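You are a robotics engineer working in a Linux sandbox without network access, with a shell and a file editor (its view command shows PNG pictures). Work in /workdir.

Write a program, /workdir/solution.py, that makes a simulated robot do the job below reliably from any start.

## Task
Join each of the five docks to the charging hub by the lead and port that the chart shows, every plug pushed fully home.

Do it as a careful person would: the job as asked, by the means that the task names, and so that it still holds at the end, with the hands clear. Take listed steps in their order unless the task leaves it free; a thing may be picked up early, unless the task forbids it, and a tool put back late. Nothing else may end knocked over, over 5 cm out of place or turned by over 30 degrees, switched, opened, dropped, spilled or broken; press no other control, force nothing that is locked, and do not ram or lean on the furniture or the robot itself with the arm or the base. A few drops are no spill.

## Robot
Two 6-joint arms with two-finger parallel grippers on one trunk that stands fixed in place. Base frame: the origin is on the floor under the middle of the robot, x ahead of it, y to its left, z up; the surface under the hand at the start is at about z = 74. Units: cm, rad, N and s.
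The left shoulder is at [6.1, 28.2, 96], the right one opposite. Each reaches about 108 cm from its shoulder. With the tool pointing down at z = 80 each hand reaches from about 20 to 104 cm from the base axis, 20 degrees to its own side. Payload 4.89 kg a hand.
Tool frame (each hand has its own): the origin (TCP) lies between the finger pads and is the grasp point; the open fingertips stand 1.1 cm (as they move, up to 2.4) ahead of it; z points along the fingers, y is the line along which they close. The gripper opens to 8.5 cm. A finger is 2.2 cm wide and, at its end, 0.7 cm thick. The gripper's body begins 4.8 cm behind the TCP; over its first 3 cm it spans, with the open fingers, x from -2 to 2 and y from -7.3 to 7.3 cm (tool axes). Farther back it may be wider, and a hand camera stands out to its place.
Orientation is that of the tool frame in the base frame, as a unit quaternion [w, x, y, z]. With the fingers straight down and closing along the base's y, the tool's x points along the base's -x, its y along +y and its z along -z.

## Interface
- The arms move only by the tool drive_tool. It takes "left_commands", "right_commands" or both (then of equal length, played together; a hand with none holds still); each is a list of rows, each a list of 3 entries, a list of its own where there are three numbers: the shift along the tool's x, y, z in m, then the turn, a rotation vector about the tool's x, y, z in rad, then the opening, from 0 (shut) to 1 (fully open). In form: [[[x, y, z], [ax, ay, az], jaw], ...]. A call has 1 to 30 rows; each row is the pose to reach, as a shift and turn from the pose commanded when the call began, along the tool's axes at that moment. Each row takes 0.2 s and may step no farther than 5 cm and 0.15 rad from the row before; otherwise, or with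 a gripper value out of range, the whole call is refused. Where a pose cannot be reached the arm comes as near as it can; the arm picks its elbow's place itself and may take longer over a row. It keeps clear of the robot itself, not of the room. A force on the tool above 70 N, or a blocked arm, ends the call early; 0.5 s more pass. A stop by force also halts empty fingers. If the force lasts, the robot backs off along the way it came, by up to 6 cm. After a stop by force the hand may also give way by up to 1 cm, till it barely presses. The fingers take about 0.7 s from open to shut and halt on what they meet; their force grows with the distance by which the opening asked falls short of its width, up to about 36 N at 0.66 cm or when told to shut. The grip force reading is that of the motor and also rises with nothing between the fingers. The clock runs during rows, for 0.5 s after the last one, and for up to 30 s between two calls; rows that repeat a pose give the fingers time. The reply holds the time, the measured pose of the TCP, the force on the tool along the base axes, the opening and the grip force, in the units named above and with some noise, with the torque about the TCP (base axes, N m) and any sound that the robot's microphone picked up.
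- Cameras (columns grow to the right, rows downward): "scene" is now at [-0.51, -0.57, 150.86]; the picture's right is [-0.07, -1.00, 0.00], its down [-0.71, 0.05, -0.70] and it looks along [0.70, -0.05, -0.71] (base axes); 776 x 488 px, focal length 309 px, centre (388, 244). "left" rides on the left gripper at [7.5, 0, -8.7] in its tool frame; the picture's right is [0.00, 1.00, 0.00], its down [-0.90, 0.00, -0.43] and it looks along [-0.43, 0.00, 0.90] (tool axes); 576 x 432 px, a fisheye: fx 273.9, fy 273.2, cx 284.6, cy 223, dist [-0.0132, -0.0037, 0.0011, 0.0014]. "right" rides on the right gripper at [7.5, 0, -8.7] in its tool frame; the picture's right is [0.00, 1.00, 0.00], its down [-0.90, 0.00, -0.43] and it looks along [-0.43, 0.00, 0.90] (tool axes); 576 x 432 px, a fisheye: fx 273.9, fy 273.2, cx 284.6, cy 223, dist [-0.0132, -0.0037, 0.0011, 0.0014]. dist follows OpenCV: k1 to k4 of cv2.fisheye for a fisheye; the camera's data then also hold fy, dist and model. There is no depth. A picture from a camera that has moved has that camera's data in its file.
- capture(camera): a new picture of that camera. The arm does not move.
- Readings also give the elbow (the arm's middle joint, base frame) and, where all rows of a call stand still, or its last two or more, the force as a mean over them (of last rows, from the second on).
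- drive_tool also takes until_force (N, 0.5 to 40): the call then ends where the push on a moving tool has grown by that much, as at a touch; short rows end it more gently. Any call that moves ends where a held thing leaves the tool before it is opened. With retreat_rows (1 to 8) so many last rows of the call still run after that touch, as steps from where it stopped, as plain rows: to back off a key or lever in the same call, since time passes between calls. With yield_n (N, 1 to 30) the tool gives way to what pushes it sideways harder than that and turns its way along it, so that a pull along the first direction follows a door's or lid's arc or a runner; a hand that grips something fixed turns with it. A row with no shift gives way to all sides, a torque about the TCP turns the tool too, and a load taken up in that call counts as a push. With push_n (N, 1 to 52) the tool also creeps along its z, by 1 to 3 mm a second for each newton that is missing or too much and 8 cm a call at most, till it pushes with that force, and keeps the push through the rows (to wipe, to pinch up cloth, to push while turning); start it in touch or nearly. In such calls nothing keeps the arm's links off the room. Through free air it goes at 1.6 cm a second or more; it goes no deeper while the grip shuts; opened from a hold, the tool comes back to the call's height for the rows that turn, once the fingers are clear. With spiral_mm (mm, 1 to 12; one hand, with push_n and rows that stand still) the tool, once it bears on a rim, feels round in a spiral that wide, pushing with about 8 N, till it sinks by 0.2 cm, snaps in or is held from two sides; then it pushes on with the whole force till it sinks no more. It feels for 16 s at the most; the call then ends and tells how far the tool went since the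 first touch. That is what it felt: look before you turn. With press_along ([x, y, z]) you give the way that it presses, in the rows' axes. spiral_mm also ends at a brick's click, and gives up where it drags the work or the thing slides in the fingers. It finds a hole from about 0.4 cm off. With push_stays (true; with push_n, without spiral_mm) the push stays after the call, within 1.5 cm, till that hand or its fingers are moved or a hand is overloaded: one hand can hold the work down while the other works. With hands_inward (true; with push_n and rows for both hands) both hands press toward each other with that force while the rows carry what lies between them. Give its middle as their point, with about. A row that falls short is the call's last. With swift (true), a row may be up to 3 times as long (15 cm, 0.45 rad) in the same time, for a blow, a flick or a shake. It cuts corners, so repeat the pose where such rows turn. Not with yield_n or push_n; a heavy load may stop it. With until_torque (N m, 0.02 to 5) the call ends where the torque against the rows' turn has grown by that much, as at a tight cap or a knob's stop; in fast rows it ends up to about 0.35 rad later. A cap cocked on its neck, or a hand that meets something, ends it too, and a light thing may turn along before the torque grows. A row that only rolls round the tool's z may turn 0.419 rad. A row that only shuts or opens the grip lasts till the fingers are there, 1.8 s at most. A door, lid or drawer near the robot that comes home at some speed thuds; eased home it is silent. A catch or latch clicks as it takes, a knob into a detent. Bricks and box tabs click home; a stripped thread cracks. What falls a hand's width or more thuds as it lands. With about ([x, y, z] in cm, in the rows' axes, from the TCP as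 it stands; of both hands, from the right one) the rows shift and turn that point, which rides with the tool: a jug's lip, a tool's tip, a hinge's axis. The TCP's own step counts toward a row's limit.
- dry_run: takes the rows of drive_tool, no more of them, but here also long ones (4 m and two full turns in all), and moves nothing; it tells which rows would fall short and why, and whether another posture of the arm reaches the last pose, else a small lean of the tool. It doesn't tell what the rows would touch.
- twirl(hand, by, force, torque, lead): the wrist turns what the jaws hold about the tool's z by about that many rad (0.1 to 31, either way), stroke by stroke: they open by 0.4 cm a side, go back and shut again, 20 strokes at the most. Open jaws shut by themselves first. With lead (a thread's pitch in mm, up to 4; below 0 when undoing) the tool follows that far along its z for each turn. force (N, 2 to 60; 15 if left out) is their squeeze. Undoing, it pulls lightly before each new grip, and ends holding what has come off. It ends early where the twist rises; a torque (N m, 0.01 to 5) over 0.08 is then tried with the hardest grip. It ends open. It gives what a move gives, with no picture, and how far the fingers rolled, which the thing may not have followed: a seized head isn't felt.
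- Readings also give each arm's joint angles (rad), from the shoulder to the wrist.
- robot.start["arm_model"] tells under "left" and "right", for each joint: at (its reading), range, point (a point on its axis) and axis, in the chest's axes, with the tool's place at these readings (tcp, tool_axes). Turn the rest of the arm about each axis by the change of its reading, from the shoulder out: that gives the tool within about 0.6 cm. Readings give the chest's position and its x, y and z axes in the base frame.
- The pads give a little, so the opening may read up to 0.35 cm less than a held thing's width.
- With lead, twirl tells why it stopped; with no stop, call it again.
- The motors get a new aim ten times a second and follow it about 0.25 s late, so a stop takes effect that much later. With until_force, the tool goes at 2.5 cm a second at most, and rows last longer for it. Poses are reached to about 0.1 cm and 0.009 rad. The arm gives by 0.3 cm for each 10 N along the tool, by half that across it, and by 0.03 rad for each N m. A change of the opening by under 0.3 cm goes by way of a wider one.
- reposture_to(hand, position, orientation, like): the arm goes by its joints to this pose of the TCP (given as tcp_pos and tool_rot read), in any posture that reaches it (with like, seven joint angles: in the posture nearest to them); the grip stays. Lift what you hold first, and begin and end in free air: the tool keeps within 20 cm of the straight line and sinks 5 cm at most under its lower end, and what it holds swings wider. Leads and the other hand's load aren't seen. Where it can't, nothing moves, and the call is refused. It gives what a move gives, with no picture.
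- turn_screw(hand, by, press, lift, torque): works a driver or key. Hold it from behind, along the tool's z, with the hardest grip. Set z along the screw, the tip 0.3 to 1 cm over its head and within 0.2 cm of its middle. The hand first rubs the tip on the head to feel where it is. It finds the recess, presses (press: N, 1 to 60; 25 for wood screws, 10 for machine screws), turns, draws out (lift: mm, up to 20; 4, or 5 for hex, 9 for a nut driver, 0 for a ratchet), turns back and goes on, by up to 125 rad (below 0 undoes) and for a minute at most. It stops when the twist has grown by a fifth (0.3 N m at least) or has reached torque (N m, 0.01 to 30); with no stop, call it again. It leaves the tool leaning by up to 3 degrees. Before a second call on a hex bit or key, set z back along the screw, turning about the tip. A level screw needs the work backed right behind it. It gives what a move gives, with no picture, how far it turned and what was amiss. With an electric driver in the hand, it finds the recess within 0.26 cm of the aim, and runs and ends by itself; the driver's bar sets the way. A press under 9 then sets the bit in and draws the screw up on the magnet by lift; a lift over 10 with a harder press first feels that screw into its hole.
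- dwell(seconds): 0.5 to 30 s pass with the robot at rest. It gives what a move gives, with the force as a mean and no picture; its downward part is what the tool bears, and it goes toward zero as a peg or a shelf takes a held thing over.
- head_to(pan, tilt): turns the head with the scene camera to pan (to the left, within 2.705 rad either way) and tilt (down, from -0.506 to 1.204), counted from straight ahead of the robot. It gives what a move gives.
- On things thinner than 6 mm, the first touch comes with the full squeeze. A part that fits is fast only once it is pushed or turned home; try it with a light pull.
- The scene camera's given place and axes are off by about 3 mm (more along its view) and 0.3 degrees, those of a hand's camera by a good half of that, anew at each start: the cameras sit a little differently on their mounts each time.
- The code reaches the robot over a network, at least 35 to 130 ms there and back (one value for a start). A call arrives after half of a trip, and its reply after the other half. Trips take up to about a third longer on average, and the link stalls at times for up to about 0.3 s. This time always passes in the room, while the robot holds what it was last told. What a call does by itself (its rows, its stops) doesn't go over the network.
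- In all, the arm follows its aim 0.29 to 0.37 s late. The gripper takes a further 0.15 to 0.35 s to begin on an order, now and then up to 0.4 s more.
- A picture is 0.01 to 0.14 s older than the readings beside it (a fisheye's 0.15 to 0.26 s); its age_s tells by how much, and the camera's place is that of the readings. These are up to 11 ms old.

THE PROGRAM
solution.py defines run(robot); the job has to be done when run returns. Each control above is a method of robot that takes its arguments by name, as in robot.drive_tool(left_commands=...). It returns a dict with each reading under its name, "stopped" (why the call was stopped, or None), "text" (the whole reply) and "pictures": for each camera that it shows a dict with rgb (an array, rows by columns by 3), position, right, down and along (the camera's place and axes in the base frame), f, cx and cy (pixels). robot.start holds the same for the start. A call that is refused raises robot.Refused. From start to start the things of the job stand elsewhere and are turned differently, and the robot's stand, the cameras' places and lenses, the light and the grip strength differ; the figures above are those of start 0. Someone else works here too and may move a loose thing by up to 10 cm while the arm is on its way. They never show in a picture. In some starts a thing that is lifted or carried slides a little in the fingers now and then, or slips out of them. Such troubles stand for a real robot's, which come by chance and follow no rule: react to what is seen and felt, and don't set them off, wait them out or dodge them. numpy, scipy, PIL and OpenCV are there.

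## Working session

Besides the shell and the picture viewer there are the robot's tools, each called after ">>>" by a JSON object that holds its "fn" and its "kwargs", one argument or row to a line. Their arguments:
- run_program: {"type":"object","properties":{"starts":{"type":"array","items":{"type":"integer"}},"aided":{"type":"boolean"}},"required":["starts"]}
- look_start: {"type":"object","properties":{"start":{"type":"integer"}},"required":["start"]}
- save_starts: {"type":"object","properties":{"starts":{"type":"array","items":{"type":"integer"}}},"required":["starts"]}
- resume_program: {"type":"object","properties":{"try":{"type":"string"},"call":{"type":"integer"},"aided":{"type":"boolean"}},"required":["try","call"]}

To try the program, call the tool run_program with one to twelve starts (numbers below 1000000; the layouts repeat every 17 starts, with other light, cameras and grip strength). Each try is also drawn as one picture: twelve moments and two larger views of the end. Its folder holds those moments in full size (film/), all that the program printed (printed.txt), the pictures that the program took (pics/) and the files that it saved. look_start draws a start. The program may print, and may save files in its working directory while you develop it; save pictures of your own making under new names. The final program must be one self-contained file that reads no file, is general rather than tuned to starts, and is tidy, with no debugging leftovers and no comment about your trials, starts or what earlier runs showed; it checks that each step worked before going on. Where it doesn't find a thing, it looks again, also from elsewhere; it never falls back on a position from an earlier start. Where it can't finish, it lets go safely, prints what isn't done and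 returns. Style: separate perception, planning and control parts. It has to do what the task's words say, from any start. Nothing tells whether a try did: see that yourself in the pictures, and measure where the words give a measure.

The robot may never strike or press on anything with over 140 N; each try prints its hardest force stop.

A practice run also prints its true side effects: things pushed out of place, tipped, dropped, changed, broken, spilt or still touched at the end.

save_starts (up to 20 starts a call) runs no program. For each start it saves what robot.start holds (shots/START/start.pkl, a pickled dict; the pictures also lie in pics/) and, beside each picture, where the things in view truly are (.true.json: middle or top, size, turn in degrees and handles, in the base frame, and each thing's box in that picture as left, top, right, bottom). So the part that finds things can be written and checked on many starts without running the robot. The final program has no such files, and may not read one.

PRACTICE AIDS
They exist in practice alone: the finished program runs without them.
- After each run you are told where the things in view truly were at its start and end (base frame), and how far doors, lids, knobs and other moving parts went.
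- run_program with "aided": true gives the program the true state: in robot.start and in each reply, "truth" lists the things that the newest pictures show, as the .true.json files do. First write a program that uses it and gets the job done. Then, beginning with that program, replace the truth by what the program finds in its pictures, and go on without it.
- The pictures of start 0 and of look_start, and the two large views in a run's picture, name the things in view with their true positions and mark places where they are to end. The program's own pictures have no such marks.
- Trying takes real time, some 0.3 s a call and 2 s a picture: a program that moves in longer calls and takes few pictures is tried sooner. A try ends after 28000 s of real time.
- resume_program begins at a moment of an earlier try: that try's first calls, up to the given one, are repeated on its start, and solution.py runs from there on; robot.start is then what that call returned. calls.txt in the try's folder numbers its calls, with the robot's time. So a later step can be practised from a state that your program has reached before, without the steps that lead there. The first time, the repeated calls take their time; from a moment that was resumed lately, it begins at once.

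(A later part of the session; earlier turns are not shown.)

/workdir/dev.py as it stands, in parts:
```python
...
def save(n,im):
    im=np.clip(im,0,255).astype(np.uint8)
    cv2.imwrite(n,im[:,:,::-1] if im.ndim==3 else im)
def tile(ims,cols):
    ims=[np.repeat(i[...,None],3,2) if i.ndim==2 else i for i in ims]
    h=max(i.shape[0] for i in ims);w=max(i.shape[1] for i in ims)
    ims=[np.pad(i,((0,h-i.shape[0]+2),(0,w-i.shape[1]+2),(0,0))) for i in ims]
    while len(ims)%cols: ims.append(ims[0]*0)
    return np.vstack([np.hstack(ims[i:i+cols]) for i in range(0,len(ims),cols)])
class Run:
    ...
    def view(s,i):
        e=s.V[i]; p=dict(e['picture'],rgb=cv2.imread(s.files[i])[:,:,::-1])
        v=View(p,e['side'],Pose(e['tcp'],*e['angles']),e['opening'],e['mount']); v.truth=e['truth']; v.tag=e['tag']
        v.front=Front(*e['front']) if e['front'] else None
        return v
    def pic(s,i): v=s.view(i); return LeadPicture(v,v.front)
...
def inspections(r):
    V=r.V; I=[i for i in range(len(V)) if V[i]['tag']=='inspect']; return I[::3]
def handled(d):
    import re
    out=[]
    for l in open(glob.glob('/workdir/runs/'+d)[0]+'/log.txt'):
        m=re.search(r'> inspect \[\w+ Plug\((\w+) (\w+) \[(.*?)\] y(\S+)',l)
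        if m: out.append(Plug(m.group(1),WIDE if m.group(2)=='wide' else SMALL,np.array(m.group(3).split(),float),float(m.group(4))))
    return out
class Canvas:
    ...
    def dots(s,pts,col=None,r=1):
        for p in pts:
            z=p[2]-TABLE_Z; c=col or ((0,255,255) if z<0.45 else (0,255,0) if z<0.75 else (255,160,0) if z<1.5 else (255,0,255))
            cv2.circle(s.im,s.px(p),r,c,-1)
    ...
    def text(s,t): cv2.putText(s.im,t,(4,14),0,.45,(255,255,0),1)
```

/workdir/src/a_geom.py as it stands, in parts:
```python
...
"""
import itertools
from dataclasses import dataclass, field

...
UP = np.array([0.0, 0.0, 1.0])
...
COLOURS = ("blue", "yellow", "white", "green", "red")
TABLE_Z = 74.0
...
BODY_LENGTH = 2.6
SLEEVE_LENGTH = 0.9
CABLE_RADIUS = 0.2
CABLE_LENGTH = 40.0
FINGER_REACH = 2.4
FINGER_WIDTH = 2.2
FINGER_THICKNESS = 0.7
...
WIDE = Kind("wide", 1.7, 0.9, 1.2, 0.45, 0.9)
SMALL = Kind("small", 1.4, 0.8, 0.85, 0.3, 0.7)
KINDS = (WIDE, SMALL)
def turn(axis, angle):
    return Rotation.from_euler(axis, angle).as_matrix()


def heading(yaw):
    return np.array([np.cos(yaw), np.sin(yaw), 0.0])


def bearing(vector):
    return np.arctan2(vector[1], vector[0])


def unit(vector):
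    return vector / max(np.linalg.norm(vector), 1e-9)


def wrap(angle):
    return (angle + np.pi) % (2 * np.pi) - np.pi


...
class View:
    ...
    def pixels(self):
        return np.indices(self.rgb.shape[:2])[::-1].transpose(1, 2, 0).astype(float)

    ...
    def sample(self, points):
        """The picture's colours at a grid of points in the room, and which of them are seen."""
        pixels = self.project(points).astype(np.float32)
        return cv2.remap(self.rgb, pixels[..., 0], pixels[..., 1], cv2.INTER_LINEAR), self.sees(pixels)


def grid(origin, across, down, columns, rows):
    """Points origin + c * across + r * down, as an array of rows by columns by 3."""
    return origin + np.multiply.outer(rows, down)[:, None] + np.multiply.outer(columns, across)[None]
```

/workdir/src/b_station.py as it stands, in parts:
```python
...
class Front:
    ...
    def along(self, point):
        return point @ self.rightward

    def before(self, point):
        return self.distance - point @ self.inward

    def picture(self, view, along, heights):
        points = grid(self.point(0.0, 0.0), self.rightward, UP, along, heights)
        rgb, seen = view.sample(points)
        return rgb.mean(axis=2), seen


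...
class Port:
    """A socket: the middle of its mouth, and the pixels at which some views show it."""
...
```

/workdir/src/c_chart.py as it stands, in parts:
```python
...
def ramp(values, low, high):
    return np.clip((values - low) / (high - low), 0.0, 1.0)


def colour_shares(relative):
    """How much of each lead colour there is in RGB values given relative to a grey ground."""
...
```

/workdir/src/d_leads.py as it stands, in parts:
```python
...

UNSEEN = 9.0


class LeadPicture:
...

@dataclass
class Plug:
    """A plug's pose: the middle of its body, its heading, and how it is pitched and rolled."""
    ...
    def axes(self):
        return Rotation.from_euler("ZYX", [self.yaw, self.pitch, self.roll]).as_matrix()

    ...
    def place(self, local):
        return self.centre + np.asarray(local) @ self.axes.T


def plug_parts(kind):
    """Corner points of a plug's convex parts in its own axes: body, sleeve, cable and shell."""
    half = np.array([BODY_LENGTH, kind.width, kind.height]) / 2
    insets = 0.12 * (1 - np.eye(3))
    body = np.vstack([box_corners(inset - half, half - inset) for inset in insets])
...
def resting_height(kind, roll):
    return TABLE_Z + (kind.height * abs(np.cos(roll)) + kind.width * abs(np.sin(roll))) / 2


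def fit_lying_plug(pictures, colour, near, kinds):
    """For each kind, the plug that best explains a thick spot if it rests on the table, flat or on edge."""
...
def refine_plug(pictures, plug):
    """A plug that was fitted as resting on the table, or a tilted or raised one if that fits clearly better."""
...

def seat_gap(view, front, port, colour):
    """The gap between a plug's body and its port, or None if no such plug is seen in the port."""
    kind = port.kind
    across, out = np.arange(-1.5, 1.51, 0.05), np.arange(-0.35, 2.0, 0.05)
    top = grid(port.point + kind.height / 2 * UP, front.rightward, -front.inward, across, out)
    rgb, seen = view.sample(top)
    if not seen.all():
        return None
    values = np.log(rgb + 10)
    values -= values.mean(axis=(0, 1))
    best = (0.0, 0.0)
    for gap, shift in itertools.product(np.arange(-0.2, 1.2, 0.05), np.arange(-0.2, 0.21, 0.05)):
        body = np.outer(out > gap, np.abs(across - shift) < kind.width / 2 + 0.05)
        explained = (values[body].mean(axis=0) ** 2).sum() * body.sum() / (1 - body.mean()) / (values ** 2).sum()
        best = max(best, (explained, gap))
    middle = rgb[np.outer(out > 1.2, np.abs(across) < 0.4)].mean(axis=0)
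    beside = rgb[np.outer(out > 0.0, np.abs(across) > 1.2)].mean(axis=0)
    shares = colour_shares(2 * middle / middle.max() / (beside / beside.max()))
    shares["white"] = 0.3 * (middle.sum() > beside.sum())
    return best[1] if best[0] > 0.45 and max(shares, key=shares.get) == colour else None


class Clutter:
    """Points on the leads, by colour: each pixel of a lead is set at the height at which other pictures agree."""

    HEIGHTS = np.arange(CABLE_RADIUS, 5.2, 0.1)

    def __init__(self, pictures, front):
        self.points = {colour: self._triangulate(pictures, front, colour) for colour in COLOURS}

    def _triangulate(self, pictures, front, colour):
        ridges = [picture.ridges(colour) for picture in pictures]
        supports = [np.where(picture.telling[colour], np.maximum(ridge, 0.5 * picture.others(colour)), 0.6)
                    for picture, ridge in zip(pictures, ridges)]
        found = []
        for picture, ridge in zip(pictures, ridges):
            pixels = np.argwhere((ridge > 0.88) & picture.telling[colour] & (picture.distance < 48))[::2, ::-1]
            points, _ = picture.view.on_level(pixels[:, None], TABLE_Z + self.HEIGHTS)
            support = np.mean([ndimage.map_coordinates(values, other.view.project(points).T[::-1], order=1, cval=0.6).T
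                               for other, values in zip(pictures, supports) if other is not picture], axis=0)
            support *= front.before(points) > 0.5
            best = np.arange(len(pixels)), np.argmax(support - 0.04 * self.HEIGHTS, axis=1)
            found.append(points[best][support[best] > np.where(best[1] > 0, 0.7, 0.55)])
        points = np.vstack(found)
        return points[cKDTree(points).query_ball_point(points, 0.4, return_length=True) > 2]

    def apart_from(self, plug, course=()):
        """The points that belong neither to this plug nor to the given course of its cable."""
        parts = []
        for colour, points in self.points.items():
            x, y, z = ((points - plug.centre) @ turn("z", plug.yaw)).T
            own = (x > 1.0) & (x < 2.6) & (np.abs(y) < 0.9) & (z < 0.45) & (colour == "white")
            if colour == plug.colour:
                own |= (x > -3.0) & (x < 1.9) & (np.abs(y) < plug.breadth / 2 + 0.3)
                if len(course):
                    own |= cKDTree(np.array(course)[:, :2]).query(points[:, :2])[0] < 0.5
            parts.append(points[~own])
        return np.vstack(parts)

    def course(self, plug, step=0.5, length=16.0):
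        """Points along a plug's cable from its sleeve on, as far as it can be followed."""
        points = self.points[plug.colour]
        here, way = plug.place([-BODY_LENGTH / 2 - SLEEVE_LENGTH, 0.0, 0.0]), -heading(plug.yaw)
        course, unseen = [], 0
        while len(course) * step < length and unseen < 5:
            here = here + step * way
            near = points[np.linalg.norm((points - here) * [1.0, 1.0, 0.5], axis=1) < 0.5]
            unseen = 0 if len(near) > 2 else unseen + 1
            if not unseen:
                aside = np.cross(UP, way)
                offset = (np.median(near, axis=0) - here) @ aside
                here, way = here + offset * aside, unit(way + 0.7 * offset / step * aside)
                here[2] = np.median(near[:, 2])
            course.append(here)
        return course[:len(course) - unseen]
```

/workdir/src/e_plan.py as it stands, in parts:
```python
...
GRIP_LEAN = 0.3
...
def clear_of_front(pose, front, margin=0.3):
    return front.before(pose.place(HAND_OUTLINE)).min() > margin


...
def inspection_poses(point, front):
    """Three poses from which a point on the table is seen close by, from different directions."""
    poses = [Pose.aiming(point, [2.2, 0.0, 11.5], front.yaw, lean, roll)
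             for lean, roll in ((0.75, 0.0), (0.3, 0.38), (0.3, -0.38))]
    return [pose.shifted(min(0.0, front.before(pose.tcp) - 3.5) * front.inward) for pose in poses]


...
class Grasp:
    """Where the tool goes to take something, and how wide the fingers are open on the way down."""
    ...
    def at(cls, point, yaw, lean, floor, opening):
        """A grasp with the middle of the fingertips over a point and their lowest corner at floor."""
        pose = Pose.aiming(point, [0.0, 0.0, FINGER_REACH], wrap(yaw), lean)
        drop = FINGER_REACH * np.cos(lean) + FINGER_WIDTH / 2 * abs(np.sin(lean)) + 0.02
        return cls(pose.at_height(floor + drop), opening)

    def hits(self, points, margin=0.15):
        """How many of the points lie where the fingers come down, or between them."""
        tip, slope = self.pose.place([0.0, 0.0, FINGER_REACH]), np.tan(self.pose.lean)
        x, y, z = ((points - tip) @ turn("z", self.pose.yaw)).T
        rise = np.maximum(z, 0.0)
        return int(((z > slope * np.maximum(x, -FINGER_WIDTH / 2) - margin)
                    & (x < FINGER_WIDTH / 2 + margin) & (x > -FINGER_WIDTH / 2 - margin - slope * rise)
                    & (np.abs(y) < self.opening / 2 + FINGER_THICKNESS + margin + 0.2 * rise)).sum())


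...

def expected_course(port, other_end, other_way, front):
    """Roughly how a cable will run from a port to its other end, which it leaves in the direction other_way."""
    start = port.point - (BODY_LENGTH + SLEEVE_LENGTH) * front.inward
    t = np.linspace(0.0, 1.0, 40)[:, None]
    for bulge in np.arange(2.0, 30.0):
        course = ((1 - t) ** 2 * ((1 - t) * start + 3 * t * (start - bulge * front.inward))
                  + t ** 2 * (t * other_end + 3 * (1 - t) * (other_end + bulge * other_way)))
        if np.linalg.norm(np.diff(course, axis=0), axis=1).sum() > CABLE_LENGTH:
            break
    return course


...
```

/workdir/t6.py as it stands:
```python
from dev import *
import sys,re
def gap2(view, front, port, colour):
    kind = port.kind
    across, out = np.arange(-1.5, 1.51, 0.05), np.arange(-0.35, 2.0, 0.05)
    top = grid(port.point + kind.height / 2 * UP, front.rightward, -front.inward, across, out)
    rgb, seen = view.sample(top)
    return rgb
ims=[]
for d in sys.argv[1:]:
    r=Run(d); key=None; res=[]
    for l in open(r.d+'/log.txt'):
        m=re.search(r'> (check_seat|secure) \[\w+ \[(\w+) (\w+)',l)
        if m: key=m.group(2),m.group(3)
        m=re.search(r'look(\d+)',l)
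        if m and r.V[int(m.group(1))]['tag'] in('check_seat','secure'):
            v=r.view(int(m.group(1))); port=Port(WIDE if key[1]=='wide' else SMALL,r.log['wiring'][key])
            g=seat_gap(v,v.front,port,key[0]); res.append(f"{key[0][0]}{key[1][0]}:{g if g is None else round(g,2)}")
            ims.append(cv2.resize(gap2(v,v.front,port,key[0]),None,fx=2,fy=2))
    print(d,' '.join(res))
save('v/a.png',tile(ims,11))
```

View /workdir/v/a.png

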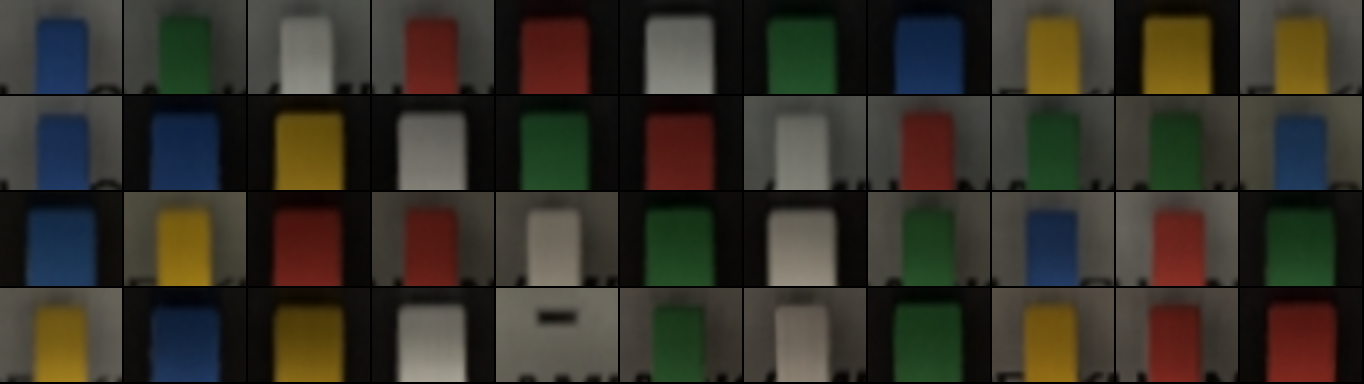

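```bash
cd /workdir && python3 - <<'E'
s=open('src/d_leads.py').read()
i=s.index('def seat_gap'); j=s.index('class Clutter')
s=s[:i]+'''def seat_gap(view, front, port, colour):
    """The gap between a plug's body and its port, or None if no such plug is seen in the port."""
    kind = port.kind
    across, out = np.arange(-1.5, 1.51, 0.05), np.arange(-0.35, 1.6, 0.05)
    top = grid(port.point + kind.height / 2 * UP, front.rightward, -front.inward, across, out)
    rgb, seen = view.sample(top)
    if not seen.all():
        return None
    values = np.log(rgb + 10)
    if colour != "white":
        values -= values.mean(axis=2, keepdims=True)
    values -= values.mean(axis=(0, 1))
    best = (0.0, 0.0)
    for gap, shift in itertools.product(np.arange(-0.2, 1.0, 0.05), np.arange(-0.2, 0.21, 0.05)):
        body = np.outer(out > gap, np.abs(across - shift) < kind.width / 2 + 0.05)
        explained = (values[body].mean(axis=0) ** 2).sum() * body.sum() / (1 - body.mean()) / (values ** 2).sum()
        best = max(best, (explained, gap))
    middle = rgb[np.outer(out > 1.1, np.abs(across) < 0.4)].mean(axis=0)
    beside = rgb[np.outer(out > 0.0, np.abs(across) > 1.2)].mean(axis=0)
    shares = colour_shares(2 * middle / middle.max() / (beside / beside.max()))
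    shares["white"] = 0.3 * (middle.sum() > 1.15 * beside.sum())
    return best[1] if best[0] > 0.45 and shares[colour] == max(*shares.values(), 0.2) else None


'''+s[j:]
old=s[s.index("            best = np.arange(len(pixels))"):s.index("        points = np.vstack(found)")]
new='''            best = np.arange(len(pixels)), np.argmax(support - 0.04 * self.HEIGHTS, axis=1)
            points, bulky = points[best], cv2.blur(picture.shares[colour], (11, 11))[tuple(pixels.T[::-1])] > 0.6
            points[bulky, 2] = np.maximum(points[bulky, 2], TABLE_Z + 0.6)
            found.append(points[support[best] > np.where(best[1] > 0, 0.7, 0.56)])
'''
s=s.replace(old,new)
s=s.replace('''    def apart_from(self, plug, course=()):
        """The points that belong neither to this plug nor to the given course of its cable."""
        parts = []
        for colour, points in self.points.items():''','''    def apart_from(self, plug, course=(), colours=COLOURS):
        """The points of these colours that belong neither to this plug nor to the given course of its cable."""
        parts = []
        for colour in colours:
            points = self.points[colour]''')
s=s.replace("return course[:len(course) - unseen]","return np.reshape(course[:len(course) - unseen], (-1, 3))")
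s=s.replace("cKDTree(np.array(course)[:, :2])","cKDTree(course[:, :2])")
s=s.replace('''        return self.centre + np.asarray(local) @ self.axes.T

''','''        return self.centre + np.asarray(local) @ self.axes.T

    def tail(self, length=0.0):
        """The point so far behind the end of the sleeve."""
        return self.place([-BODY_LENGTH / 2 - SLEEVE_LENGTH - length, 0.0, 0.0])

''')
s=s.replace("here, way = plug.place([-BODY_LENGTH / 2 - SLEEVE_LENGTH, 0.0, 0.0]), -heading(plug.yaw)","here, way = plug.tail(), -heading(plug.yaw)")
open('src/d_leads.py','w').write(s)

s=open('src/a_geom.py').read()
s=s.replace("import itertools\n","import functools\nimport itertools\n")
open('src/a_geom.py','w').write(s)

s=open('src/e_plan.py').read()
s=s.replace("((0.75, 0.0), (0.3, 0.38), (0.3, -0.38))","((0.75, 0.0), (0.12, 0.38), (0.12, -0.38))")
i=s.index('    def hits('); j=s.index('@dataclass\nclass Hold')
s=s[:i]+'''    def hits(self, points, margin=CABLE_RADIUS + 0.08):
        """How many of these points on cables lie where the fingers come down, or between them."""
        tip, slope = self.pose.place([0.0, 0.0, FINGER_REACH]), np.tan(self.pose.lean)
        x, y, z = ((points - tip) @ turn("z", self.pose.yaw)).T
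        rise = np.maximum(z, 0.0)
        return int(((z > slope * np.maximum(x, -FINGER_WIDTH / 2) - CABLE_RADIUS)
                    & (x < FINGER_WIDTH / 2 + margin) & (x > -FINGER_WIDTH / 2 - margin - slope * rise)
                    & (np.abs(y) < self.opening / 2 + FINGER_THICKNESS + margin + 0.2 * rise)).sum())

    def is_free(self, points, margin=CABLE_RADIUS + 0.08):
        return self.hits(points, margin) < 5


def usual_grasp(plug, forward=-0.2, gap=0.55):
    floor = max(TABLE_Z + 0.12, plug.centre[2] - plug.kind.height / 2)
    return Grasp.at(plug.place([forward, 0.0, 0.0]), plug.yaw, GRIP_LEAN - plug.pitch, floor, plug.breadth + 2 * gap)


def feasible(pose, front):
    return abs(pose.yaw) < 2.4 and clear_of_front(pose, front)


def plugging_grasp(plug, clutter, front):
    """A grasp that is firm enough to push the plug home and touches no cable, or None."""
    if plug.on_edge or abs(plug.pitch) > 0.2:
        return None
    points = clutter.apart_from(plug)
    grasps = (usual_grasp(plug, forward, gap) for gap in (0.55, 0.3) for forward in (-0.2, 0.1, -0.5))
    return next((grasp for grasp in grasps if feasible(grasp.pose, front) and grasp.is_free(points)), None)


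def tipping_grasp(plug, clutter, front):
    """A grasp by which a plug that stands on its edge can be tipped over, or None."""
    points = clutter.apart_from(plug)
    for yaw in sorted((plug.yaw, plug.yaw + np.pi), key=lambda yaw: abs(wrap(yaw - front.yaw))):
        grasp = Grasp.at(plug.centre, yaw, 0.1, TABLE_Z + 0.5, 2.4)
        if feasible(grasp.pose, front) and front.before(plug.centre) > 12.0 and grasp.is_free(points, 0.8):
            return grasp
    return None


def ground_distance(points):
    """A function that tells how near a set of places comes to these points, as seen from above."""
    tree = cKDTree(np.vstack([points[:, :2], [[0.0, 0.0]]]))
    return lambda places: tree.query(np.reshape(places, (-1, 3))[:, :2])[0].min()


def trapped_length(plug, port, close, far, anchored):
    """How far back a plug's cable runs under an anchored lead that the plug would be carried over; 0 if it does not."""
    course, length = close.course(plug), 0.0
    for colour in anchored - {plug.colour}:
        points = close.apart_from(plug, colours=[colour])
        if ground_distance(np.vstack([points, far.points[colour]]))(np.linspace(plug.centre, port.point, 100)) < 0.4:
            for k, place in enumerate(course, 1):
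                offsets = points - place
                if ((np.linalg.norm(offsets[:, :2], axis=1) < 0.5) & (offsets[:, 2] > 0.15)).sum() > 4:
                    length = max(length, k * COURSE_STEP)
    return length


@dataclass
class Drag:
    """A grasp on a cable, and the pose to which it is drawn so that its plug trails into the open."""
    grasp: Grasp
    goal: Pose
    cost: float


def trailing(plug, start, end):
    """How a plug ends up whose cable is drawn straight from start to end."""
    centre = plug.centre * [1, 1, 0]
    length = np.linalg.norm(centre - start)
    for point in np.linspace(start, end, 12):
        centre = point + length * unit(centre - point)
    return Plug(plug.colour, plug.kind, centre + resting_height(plug.kind, 0.0) * UP, bearing(centre - end))


def cable_grasps(course, points, front, trapped):
    """The best few grasps on a cable: each with the length up to it, the cable's heading there, and a cost."""
    options = []
    for k in range(2, len(course) - 2):
        reach, tangent = (k + 1) * COURSE_STEP, bearing(course[k - 2] - course[k + 2])
        yaw = min((tangent, tangent + np.pi), key=lambda yaw: abs(wrap(yaw - front.yaw)))
        floor = max(TABLE_Z + 0.02, course[k][2] - 0.7)
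        grasp = Grasp.at(course[k], yaw, 0.04, floor, 1.3)
        cost = (0.4 * reach + 3.0 * (floor - TABLE_Z) + 25.0 * (reach < trapped) + 4.0 * (not grasp.is_free(points, 0.7))
                + (0.0 if grasp.is_free(points) else 30.0 + 0.3 * grasp.hits(points)))
        if feasible(grasp.pose, front):
            options.append((grasp, reach, tangent, cost))
    chosen = []
    for option in sorted(options, key=lambda option: option[3]):
        if all(abs(option[1] - other[1]) > 2.0 for other in chosen):
            chosen.append(option)
    return chosen[:4]


def plan_drag(plug, close, far, front, port, anchor, trapped, chance):
    """The best way to draw a plug out by its cable, or None.

    anchor is the port of the lead's other end if that is in; chance() is added to each cost, to try other ways.
    """
    course = close.course(plug)
    points = close.apart_from(plug, course)
    distant = far.apart_from(plug, course)
    around = np.vstack([points, distant[np.linalg.norm(distant - plug.centre, axis=1) > 14.0]])
    to_any, to_raised = ground_distance(around), ground_distance(around[around[:, 2] > TABLE_Z + 0.9])
    drags = []
    for grasp, reach, tangent, grasp_cost in cable_grasps(course, points, front, trapped):
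        start = grasp.pose.tcp * [1, 1, 0]
        for swing, length in itertools.product(np.arange(-1.5, 1.51, 0.25), np.arange(4.0, 23.0, 2.0)):
            end = start + length * heading(tangent + np.pi + swing)
            landed = trailing(plug, start, end)
            turned = np.clip(wrap(landed.yaw - tangent), -1.2, 1.2)
            goal = Grasp.at(end, grasp.pose.yaw + turned, grasp.pose.lean, TABLE_Z + 0.2, grasp.opening).pose
            spans = [np.linalg.norm((point - anchor.point)[:2]) if anchor else 0.0 for point in (start, end)]
            if spans[1] > max(spans[0], CABLE_LENGTH - reach - 3.0) or not feasible(goal, front):
                continue
            path, ahead = np.linspace(start, end, 24), front.before(landed.centre)
            cost = (grasp_cost + 0.25 * length + abs(swing) + 2.0 * abs(wrap(landed.yaw - front.yaw))
                    + 6.0 * max(0.0, 4.0 - to_any(landed.centre))
                    + 5.0 * max(0.0, 1.5 - to_any(np.linspace(landed.centre, end, 20)))
                    + 12.0 * max(0.0, 2.2 - to_raised(path[2:])) + 2.0 * max(0.0, 1.5 - to_any(path[2:]))
                    + 0.6 * max(0.0, 13.0 - ahead) + 1.0 * max(0.0, ahead - 26.0)
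                    + 0.005 * front.along(landed.centre - port.point) ** 2
                    + 20.0 * (not feasible(usual_grasp(landed).pose, front)))
            drags.append(Drag(grasp, goal, cost + chance()))
    return min(drags, key=lambda drag: drag.cost, default=None)


'''+s[j:]
i=s.index('def expected_course')
s=s[:i]+'''def cable_exit(port, front):
    return port.point - (BODY_LENGTH + SLEEVE_LENGTH) * front.inward


def expected_course(start, end, end_way, front):
    """Roughly how a cable will run from a plug that is home to its other end, which it leaves toward end_way."""
    t = np.linspace(0.0, 1.0, 60)[:, None]
    for bulge in np.arange(2.0, 30.0):
        course = ((1 - t) ** 2 * ((1 - t) * start + 3 * t * (start - bulge * front.inward))
                  + t ** 2 * (t * end + 3 * (1 - t) * (end + bulge * end_way)))
        if np.linalg.norm(np.diff(course, axis=0), axis=1).sum() > CABLE_LENGTH - 3.0:
            break
    return course


class Prospect:
    """How a lead will lie once those of its loose plugs that are taken have been plugged in."""

    def __init__(self, colour, loose, taken, clutter, wiring, front):
        self.foreseen, self.dragged = bool(taken), 0.0
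        self.plugs = {plug.kind: plug for plug in loose if plug.kind not in taken}
        exits = {kind: cable_exit(wiring[colour, kind], front) for kind in KINDS}
        if not taken:
            points = clutter.points[colour]
        elif not self.plugs:
            points = expected_course(*exits.values(), -front.inward, front)
        else:
            (plug,), (kind,) = self.plugs.values(), taken
            line = (exits[kind] - plug.centre) * [1, 1, 0]
            self.dragged = max(0.0, np.linalg.norm(line) - 26.0)
            if self.dragged > 3.0:
                plug = Plug(colour, plug.kind, plug.centre + (self.dragged - 3.0) * unit(line), bearing(-line))
            self.plugs = {plug.kind: plug}
            points = expected_course(exits[kind], plug.tail(), -heading(plug.yaw), front)[:45]
        self.distance = ground_distance(points)

    @functools.lru_cache(maxsize=None)
    def burying(self, other, kind):
        """How likely this lead is in the way of a plug in another prospect."""
        plug = other.plugs[kind]
        if not self.foreseen:
            return 0.0 if other is self else ramp(-self.distance(plug.centre), -2.5 - other.foreseen, -1.5)
        over_cable = 0.0 if other is self else ramp(-self.distance(np.linspace(plug.tail(), plug.tail(8.0), 9)), -3, -1)
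        return max(ramp(-self.distance(plug.centre), -5.5, -2.0), 0.6 * over_cable)


def order_costs(plugs, clutter, wiring, front):
    """For each loose plug, the least trouble that is foreseen for the rest of the job if it is taken next."""
    loose = {colour: [plug for plug in plugs if plug.colour == colour] for colour in COLOURS}

    @functools.lru_cache(maxsize=None)
    def prospect(colour, taken):
        return Prospect(colour, loose[colour], taken, clutter, wiring, front)

    def trouble(plug, done):
        prospects = {colour: prospect(colour, frozenset(k for c, k in done if c == colour)) for colour in COLOURS}
        own = prospects.pop(plug.colour)
        buried = sum(other.burying(own, plug.kind) for other in (own, *prospects.values()))
        half_done = sum(len(other.plugs) == 1 for other in prospects.values())
        return (buried * (2.0 if len(own.plugs) == 1 else 1.0) + min(0.12 * own.dragged, 1.5) + 0.1 * half_done
                + least_trouble(done | {plug.key}))

    @functools.lru_cache(maxsize=None)
    def least_trouble(done):
        return min((trouble(plug, done) for plug in plugs if plug.key not in done), default=0.0)

    return {plug.key: trouble(plug, frozenset()) + 0.004 * front.before(plug.centre) for plug in plugs}
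'''
open('src/e_plan.py','w').write(s)
s=open('src/d_leads.py').read()
s=s.replace("UNSEEN = 9.0\n","UNSEEN = 9.0\nCOURSE_STEP = 0.5\n").replace("def course(self, plug, step=0.5, length=16.0):","def course(self, plug, length=18.0):")
s=s.replace("len(course) * step < length","len(course) * COURSE_STEP < length").replace("here = here + step * way","here = here + COURSE_STEP * way").replace("0.7 * offset / step * aside","0.7 * offset / COURSE_STEP * aside")
open('src/d_leads.py','w').write(s)
E
python3 t6.py 009_start0 009_start1 009_start15 009_start4
cat > t4.py <<'E'
from dev import *
import sys,time,re
ims=[]
def seated_at(r,i):
    S=set(); key=None
    for l in open(r.d+'/log.txt'):
        m=re.search(r'> (check_seat|secure) \[\w+ \[(\w+) (\w+)',l)
        if m: key=(m.group(2),WIDE if m.group(3)=='wide' else SMALL)
        if re.search(r'< (check_seat|secure) True',l): S.add(key)
        if f'look{i} ' in l: return S
for a in sys.argv[1:]:
  d,ks=a.split(':'); r=Run(d); I=inspections(r); H=handled(d)
  W={(c,WIDE if k=='wide' else SMALL):Port(WIDE if k=='wide' else SMALL,p) for (c,k),p in r.log['wiring'].items()}
  for i in map(int,ks.split(',')):
    p0=H[I.index(i)]; S=seated_at(r,i)
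    pics=[r.pic(j) for j in range(i,i+3)]; front=pics[0].view.front
    plug=refine_plug(pics,fit_lying_plug(pics,p0.colour,p0.centre,[p0.kind])[p0.kind])
    cl=Clutter(pics,front); far=Clutter([r.pic(i-2),r.pic(i-1)],front)
    c=Canvas(pics[1].view,plug.centre-[4,0,0],19,10); co=cl.course(plug)
    c.dots(cl.apart_from(plug,co)); c.dots(co,(255,255,255),1); c.plug(plug,(255,255,255))
    g=plugging_grasp(plug,cl,front); tr=trapped_length(plug,W[plug.key],cl,far,{k[0] for k in S}); t=time.time()
    if g: c.grasp(g.pose,g.opening,(0,255,0))
    dr=None
    if not g or tr:
        dr=plan_drag(plug,cl,far,front,W[plug.key],next((W[k] for k in S if k[0]==plug.colour),None),tr,lambda:0)
        if dr: c.grasp(dr.grasp.pose,1.3,(255,255,0)); c.grasp(dr.goal,1.3,(255,80,80)); c.plug(trailing(plug,dr.grasp.pose.tcp*[1,1,0],dr.goal.tcp*[1,1,0]),(255,80,80))
    c.text(f'{d[4:]} {i} {plug.colour[0]}{plug.kind.name[0]} m{plug.misfit:.2f} trap{tr} c{dr and round(dr.cost)} {time.time()-t:.1f}s'); ims.append(c.im)
save('v/a.png',tile(ims,4))
E
export OMP_NUM_THREADS=1;python3 t4.py 009_start1:56,112 009_start15:31,79,121,181 009_start4:31,46,79,119,173,245
```

```text
009_start0 bs:0.1 gs:0.05 ws:0.1 rs:0.1 rw:-0.1 ww:-0.0 gw:-0.15 bw:-0.15 ys:0.1 yw:-0.15 ys:0.1 bs:0.1 bw:-0.15 yw:-0.1 ww:-0.0 gw:-0.1 rw:-0.1 ws:0.15 rs:0.05 gs:0.05
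009_start1 gs:0.05 bs:0.1 bw:-0.15 ys:0.05 rw:-0.15 rs:0.05 ws:0.1 gw:-0.15 ww:0.05
009_start15 gs:0.05 bs:0.1 rs:0.1 gw:-0.15 ys:0.1 bw:-0.1 yw:-0.1 ww:-0.0 ws:None
009_start4 gs:0.05 ws:0.1 gw:-0.15 ys:0.05 rs:0.05 rw:-0.15
```

View /workdir/v/a.png

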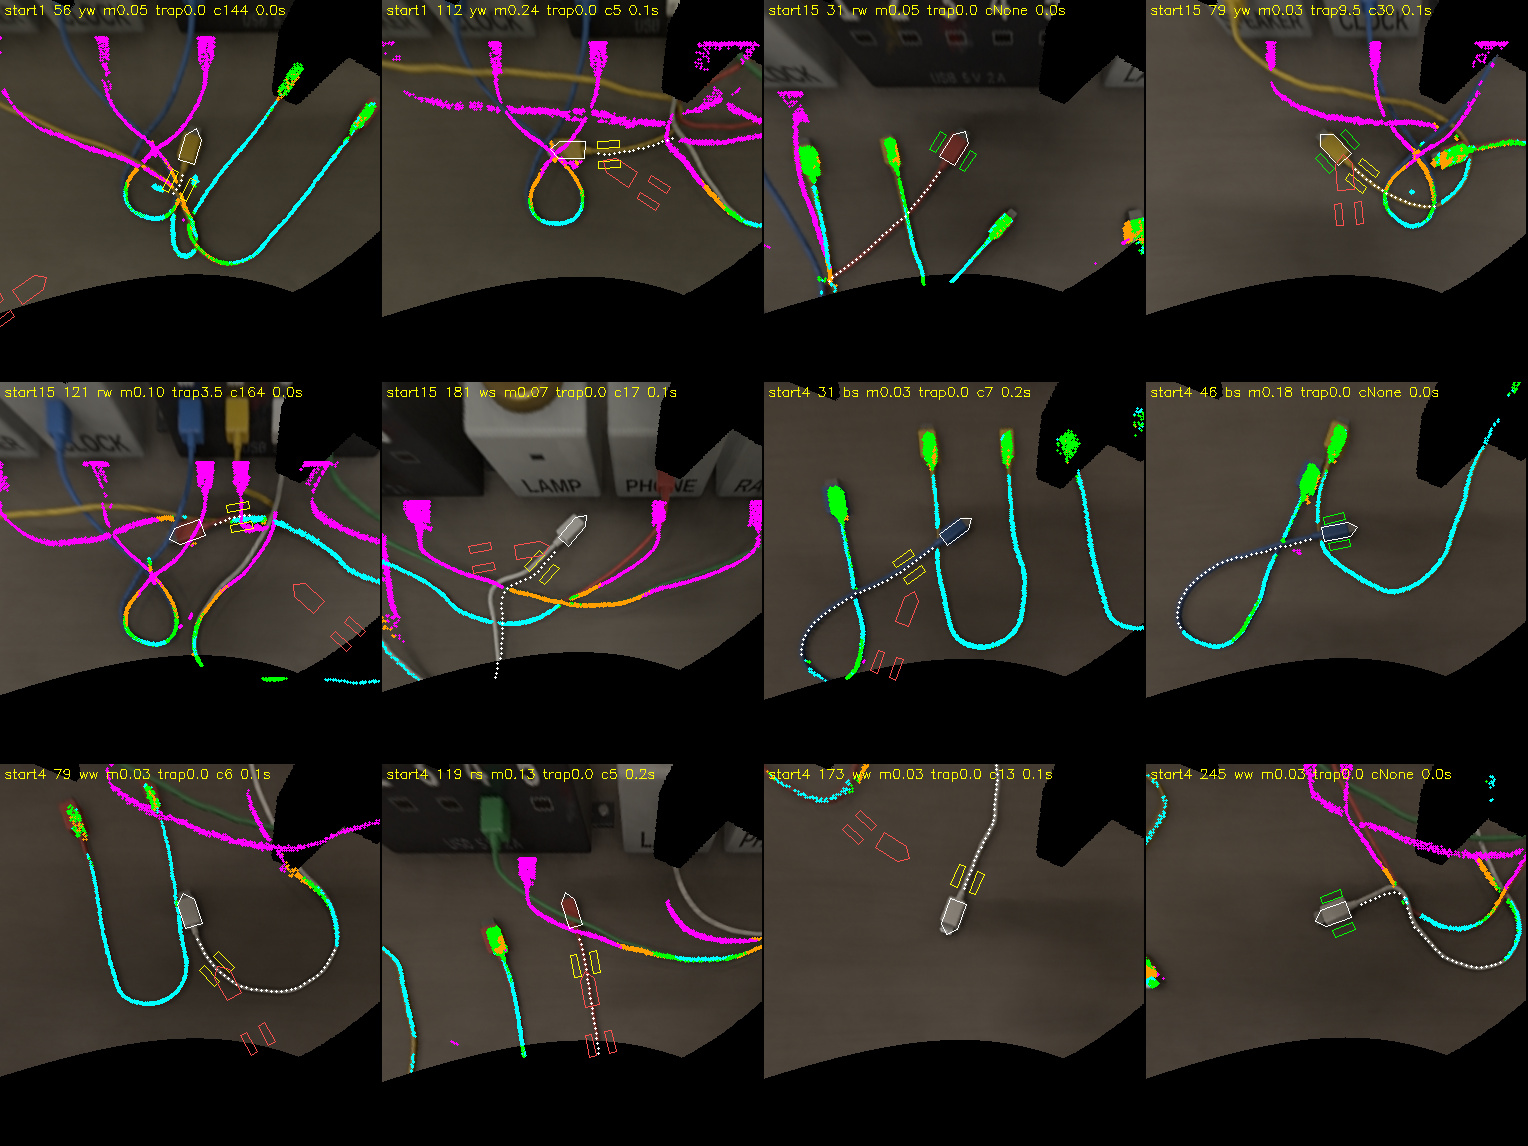

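```bash
cd /workdir && python3 - <<'E'
s=open('src/d_leads.py').read()
s=s.replace('''    values = np.log(rgb + 10)
    if colour != "white":
        values -= values.mean(axis=2, keepdims=True)
    values -= values.mean(axis=(0, 1))
''','''    values = np.log(rgb + 10) if colour == "white" else rgb - rgb.mean(axis=2, keepdims=True)
    values = values - values.mean(axis=(0, 1))
''')
i=s.index('    def course(self')
s=s[:i]+'''    def course(self, plug, length=22.0):
        """Evenly spaced points along a plug's cable from its sleeve on, as far as it can be followed."""
        points = self.points[plug.colour]
        course, lengths, way = [plug.tail()], [0.0], -heading(plug.yaw)
        while lengths[-1] < length:
            ahead, aside, up = ((points - course[-1]) @ turn("z", bearing(way))).T
            cone = (ahead > 0.45) & (ahead < 5.0) & (np.abs(aside) < 0.2 + 0.6 * ahead) & (np.abs(up) < 0.6 + 0.7 * ahead)
            if cone.sum() < 6:
                break
            nearest = np.argsort((ahead + 1.5 * np.abs(aside) + 0.5 * np.abs(up))[cone])[:6]
            seed = points[cone][nearest[3]]
            here = np.median(points[cone & (np.linalg.norm(points - seed, axis=1) < 0.35)], axis=0)
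            step = (here - course[-1]) * [1, 1, 0]
            way = unit(0.4 * way + step)
            course.append(here)
            lengths.append(lengths[-1] + np.linalg.norm(step))
        marks = np.arange(COURSE_STEP, lengths[-1], COURSE_STEP)
        return np.stack([np.interp(marks, lengths, values) for values in np.transpose(course)], axis=1)
'''
open('src/d_leads.py','w').write(s)
E
export OMP_NUM_THREADS=1; python3 t6.py 009_start0 009_start1 009_start15 009_start4; python3 t4.py 009_start1:56,112 009_start15:79,121,138,181 009_start4:31,46
```

```text
009_start0 bs:0.1 gs:0.05 ws:0.1 rs:0.1 rw:0.1 ww:-0.0 gw:0.05 bw:0.05 ys:0.1 yw:0.05 ys:0.1 bs:0.1 bw:0.05 yw:0.05 ww:-0.0 gw:0.05 rw:0.1 ws:0.15 rs:0.05 gs:0.05
009_start1 gs:0.1 bs:0.1 bw:0.05 ys:0.1 rw:0.05 rs:0.05 ws:0.1 gw:0.05 ww:0.05
009_start15 gs:0.1 bs:0.1 rs:0.1 gw:0.05 ys:0.1 bw:0.1 yw:0.1 ww:-0.0 ws:None
009_start4 gs:0.1 ws:0.1 gw:-0.0 ys:0.05 rs:0.1 rw:0.05
```

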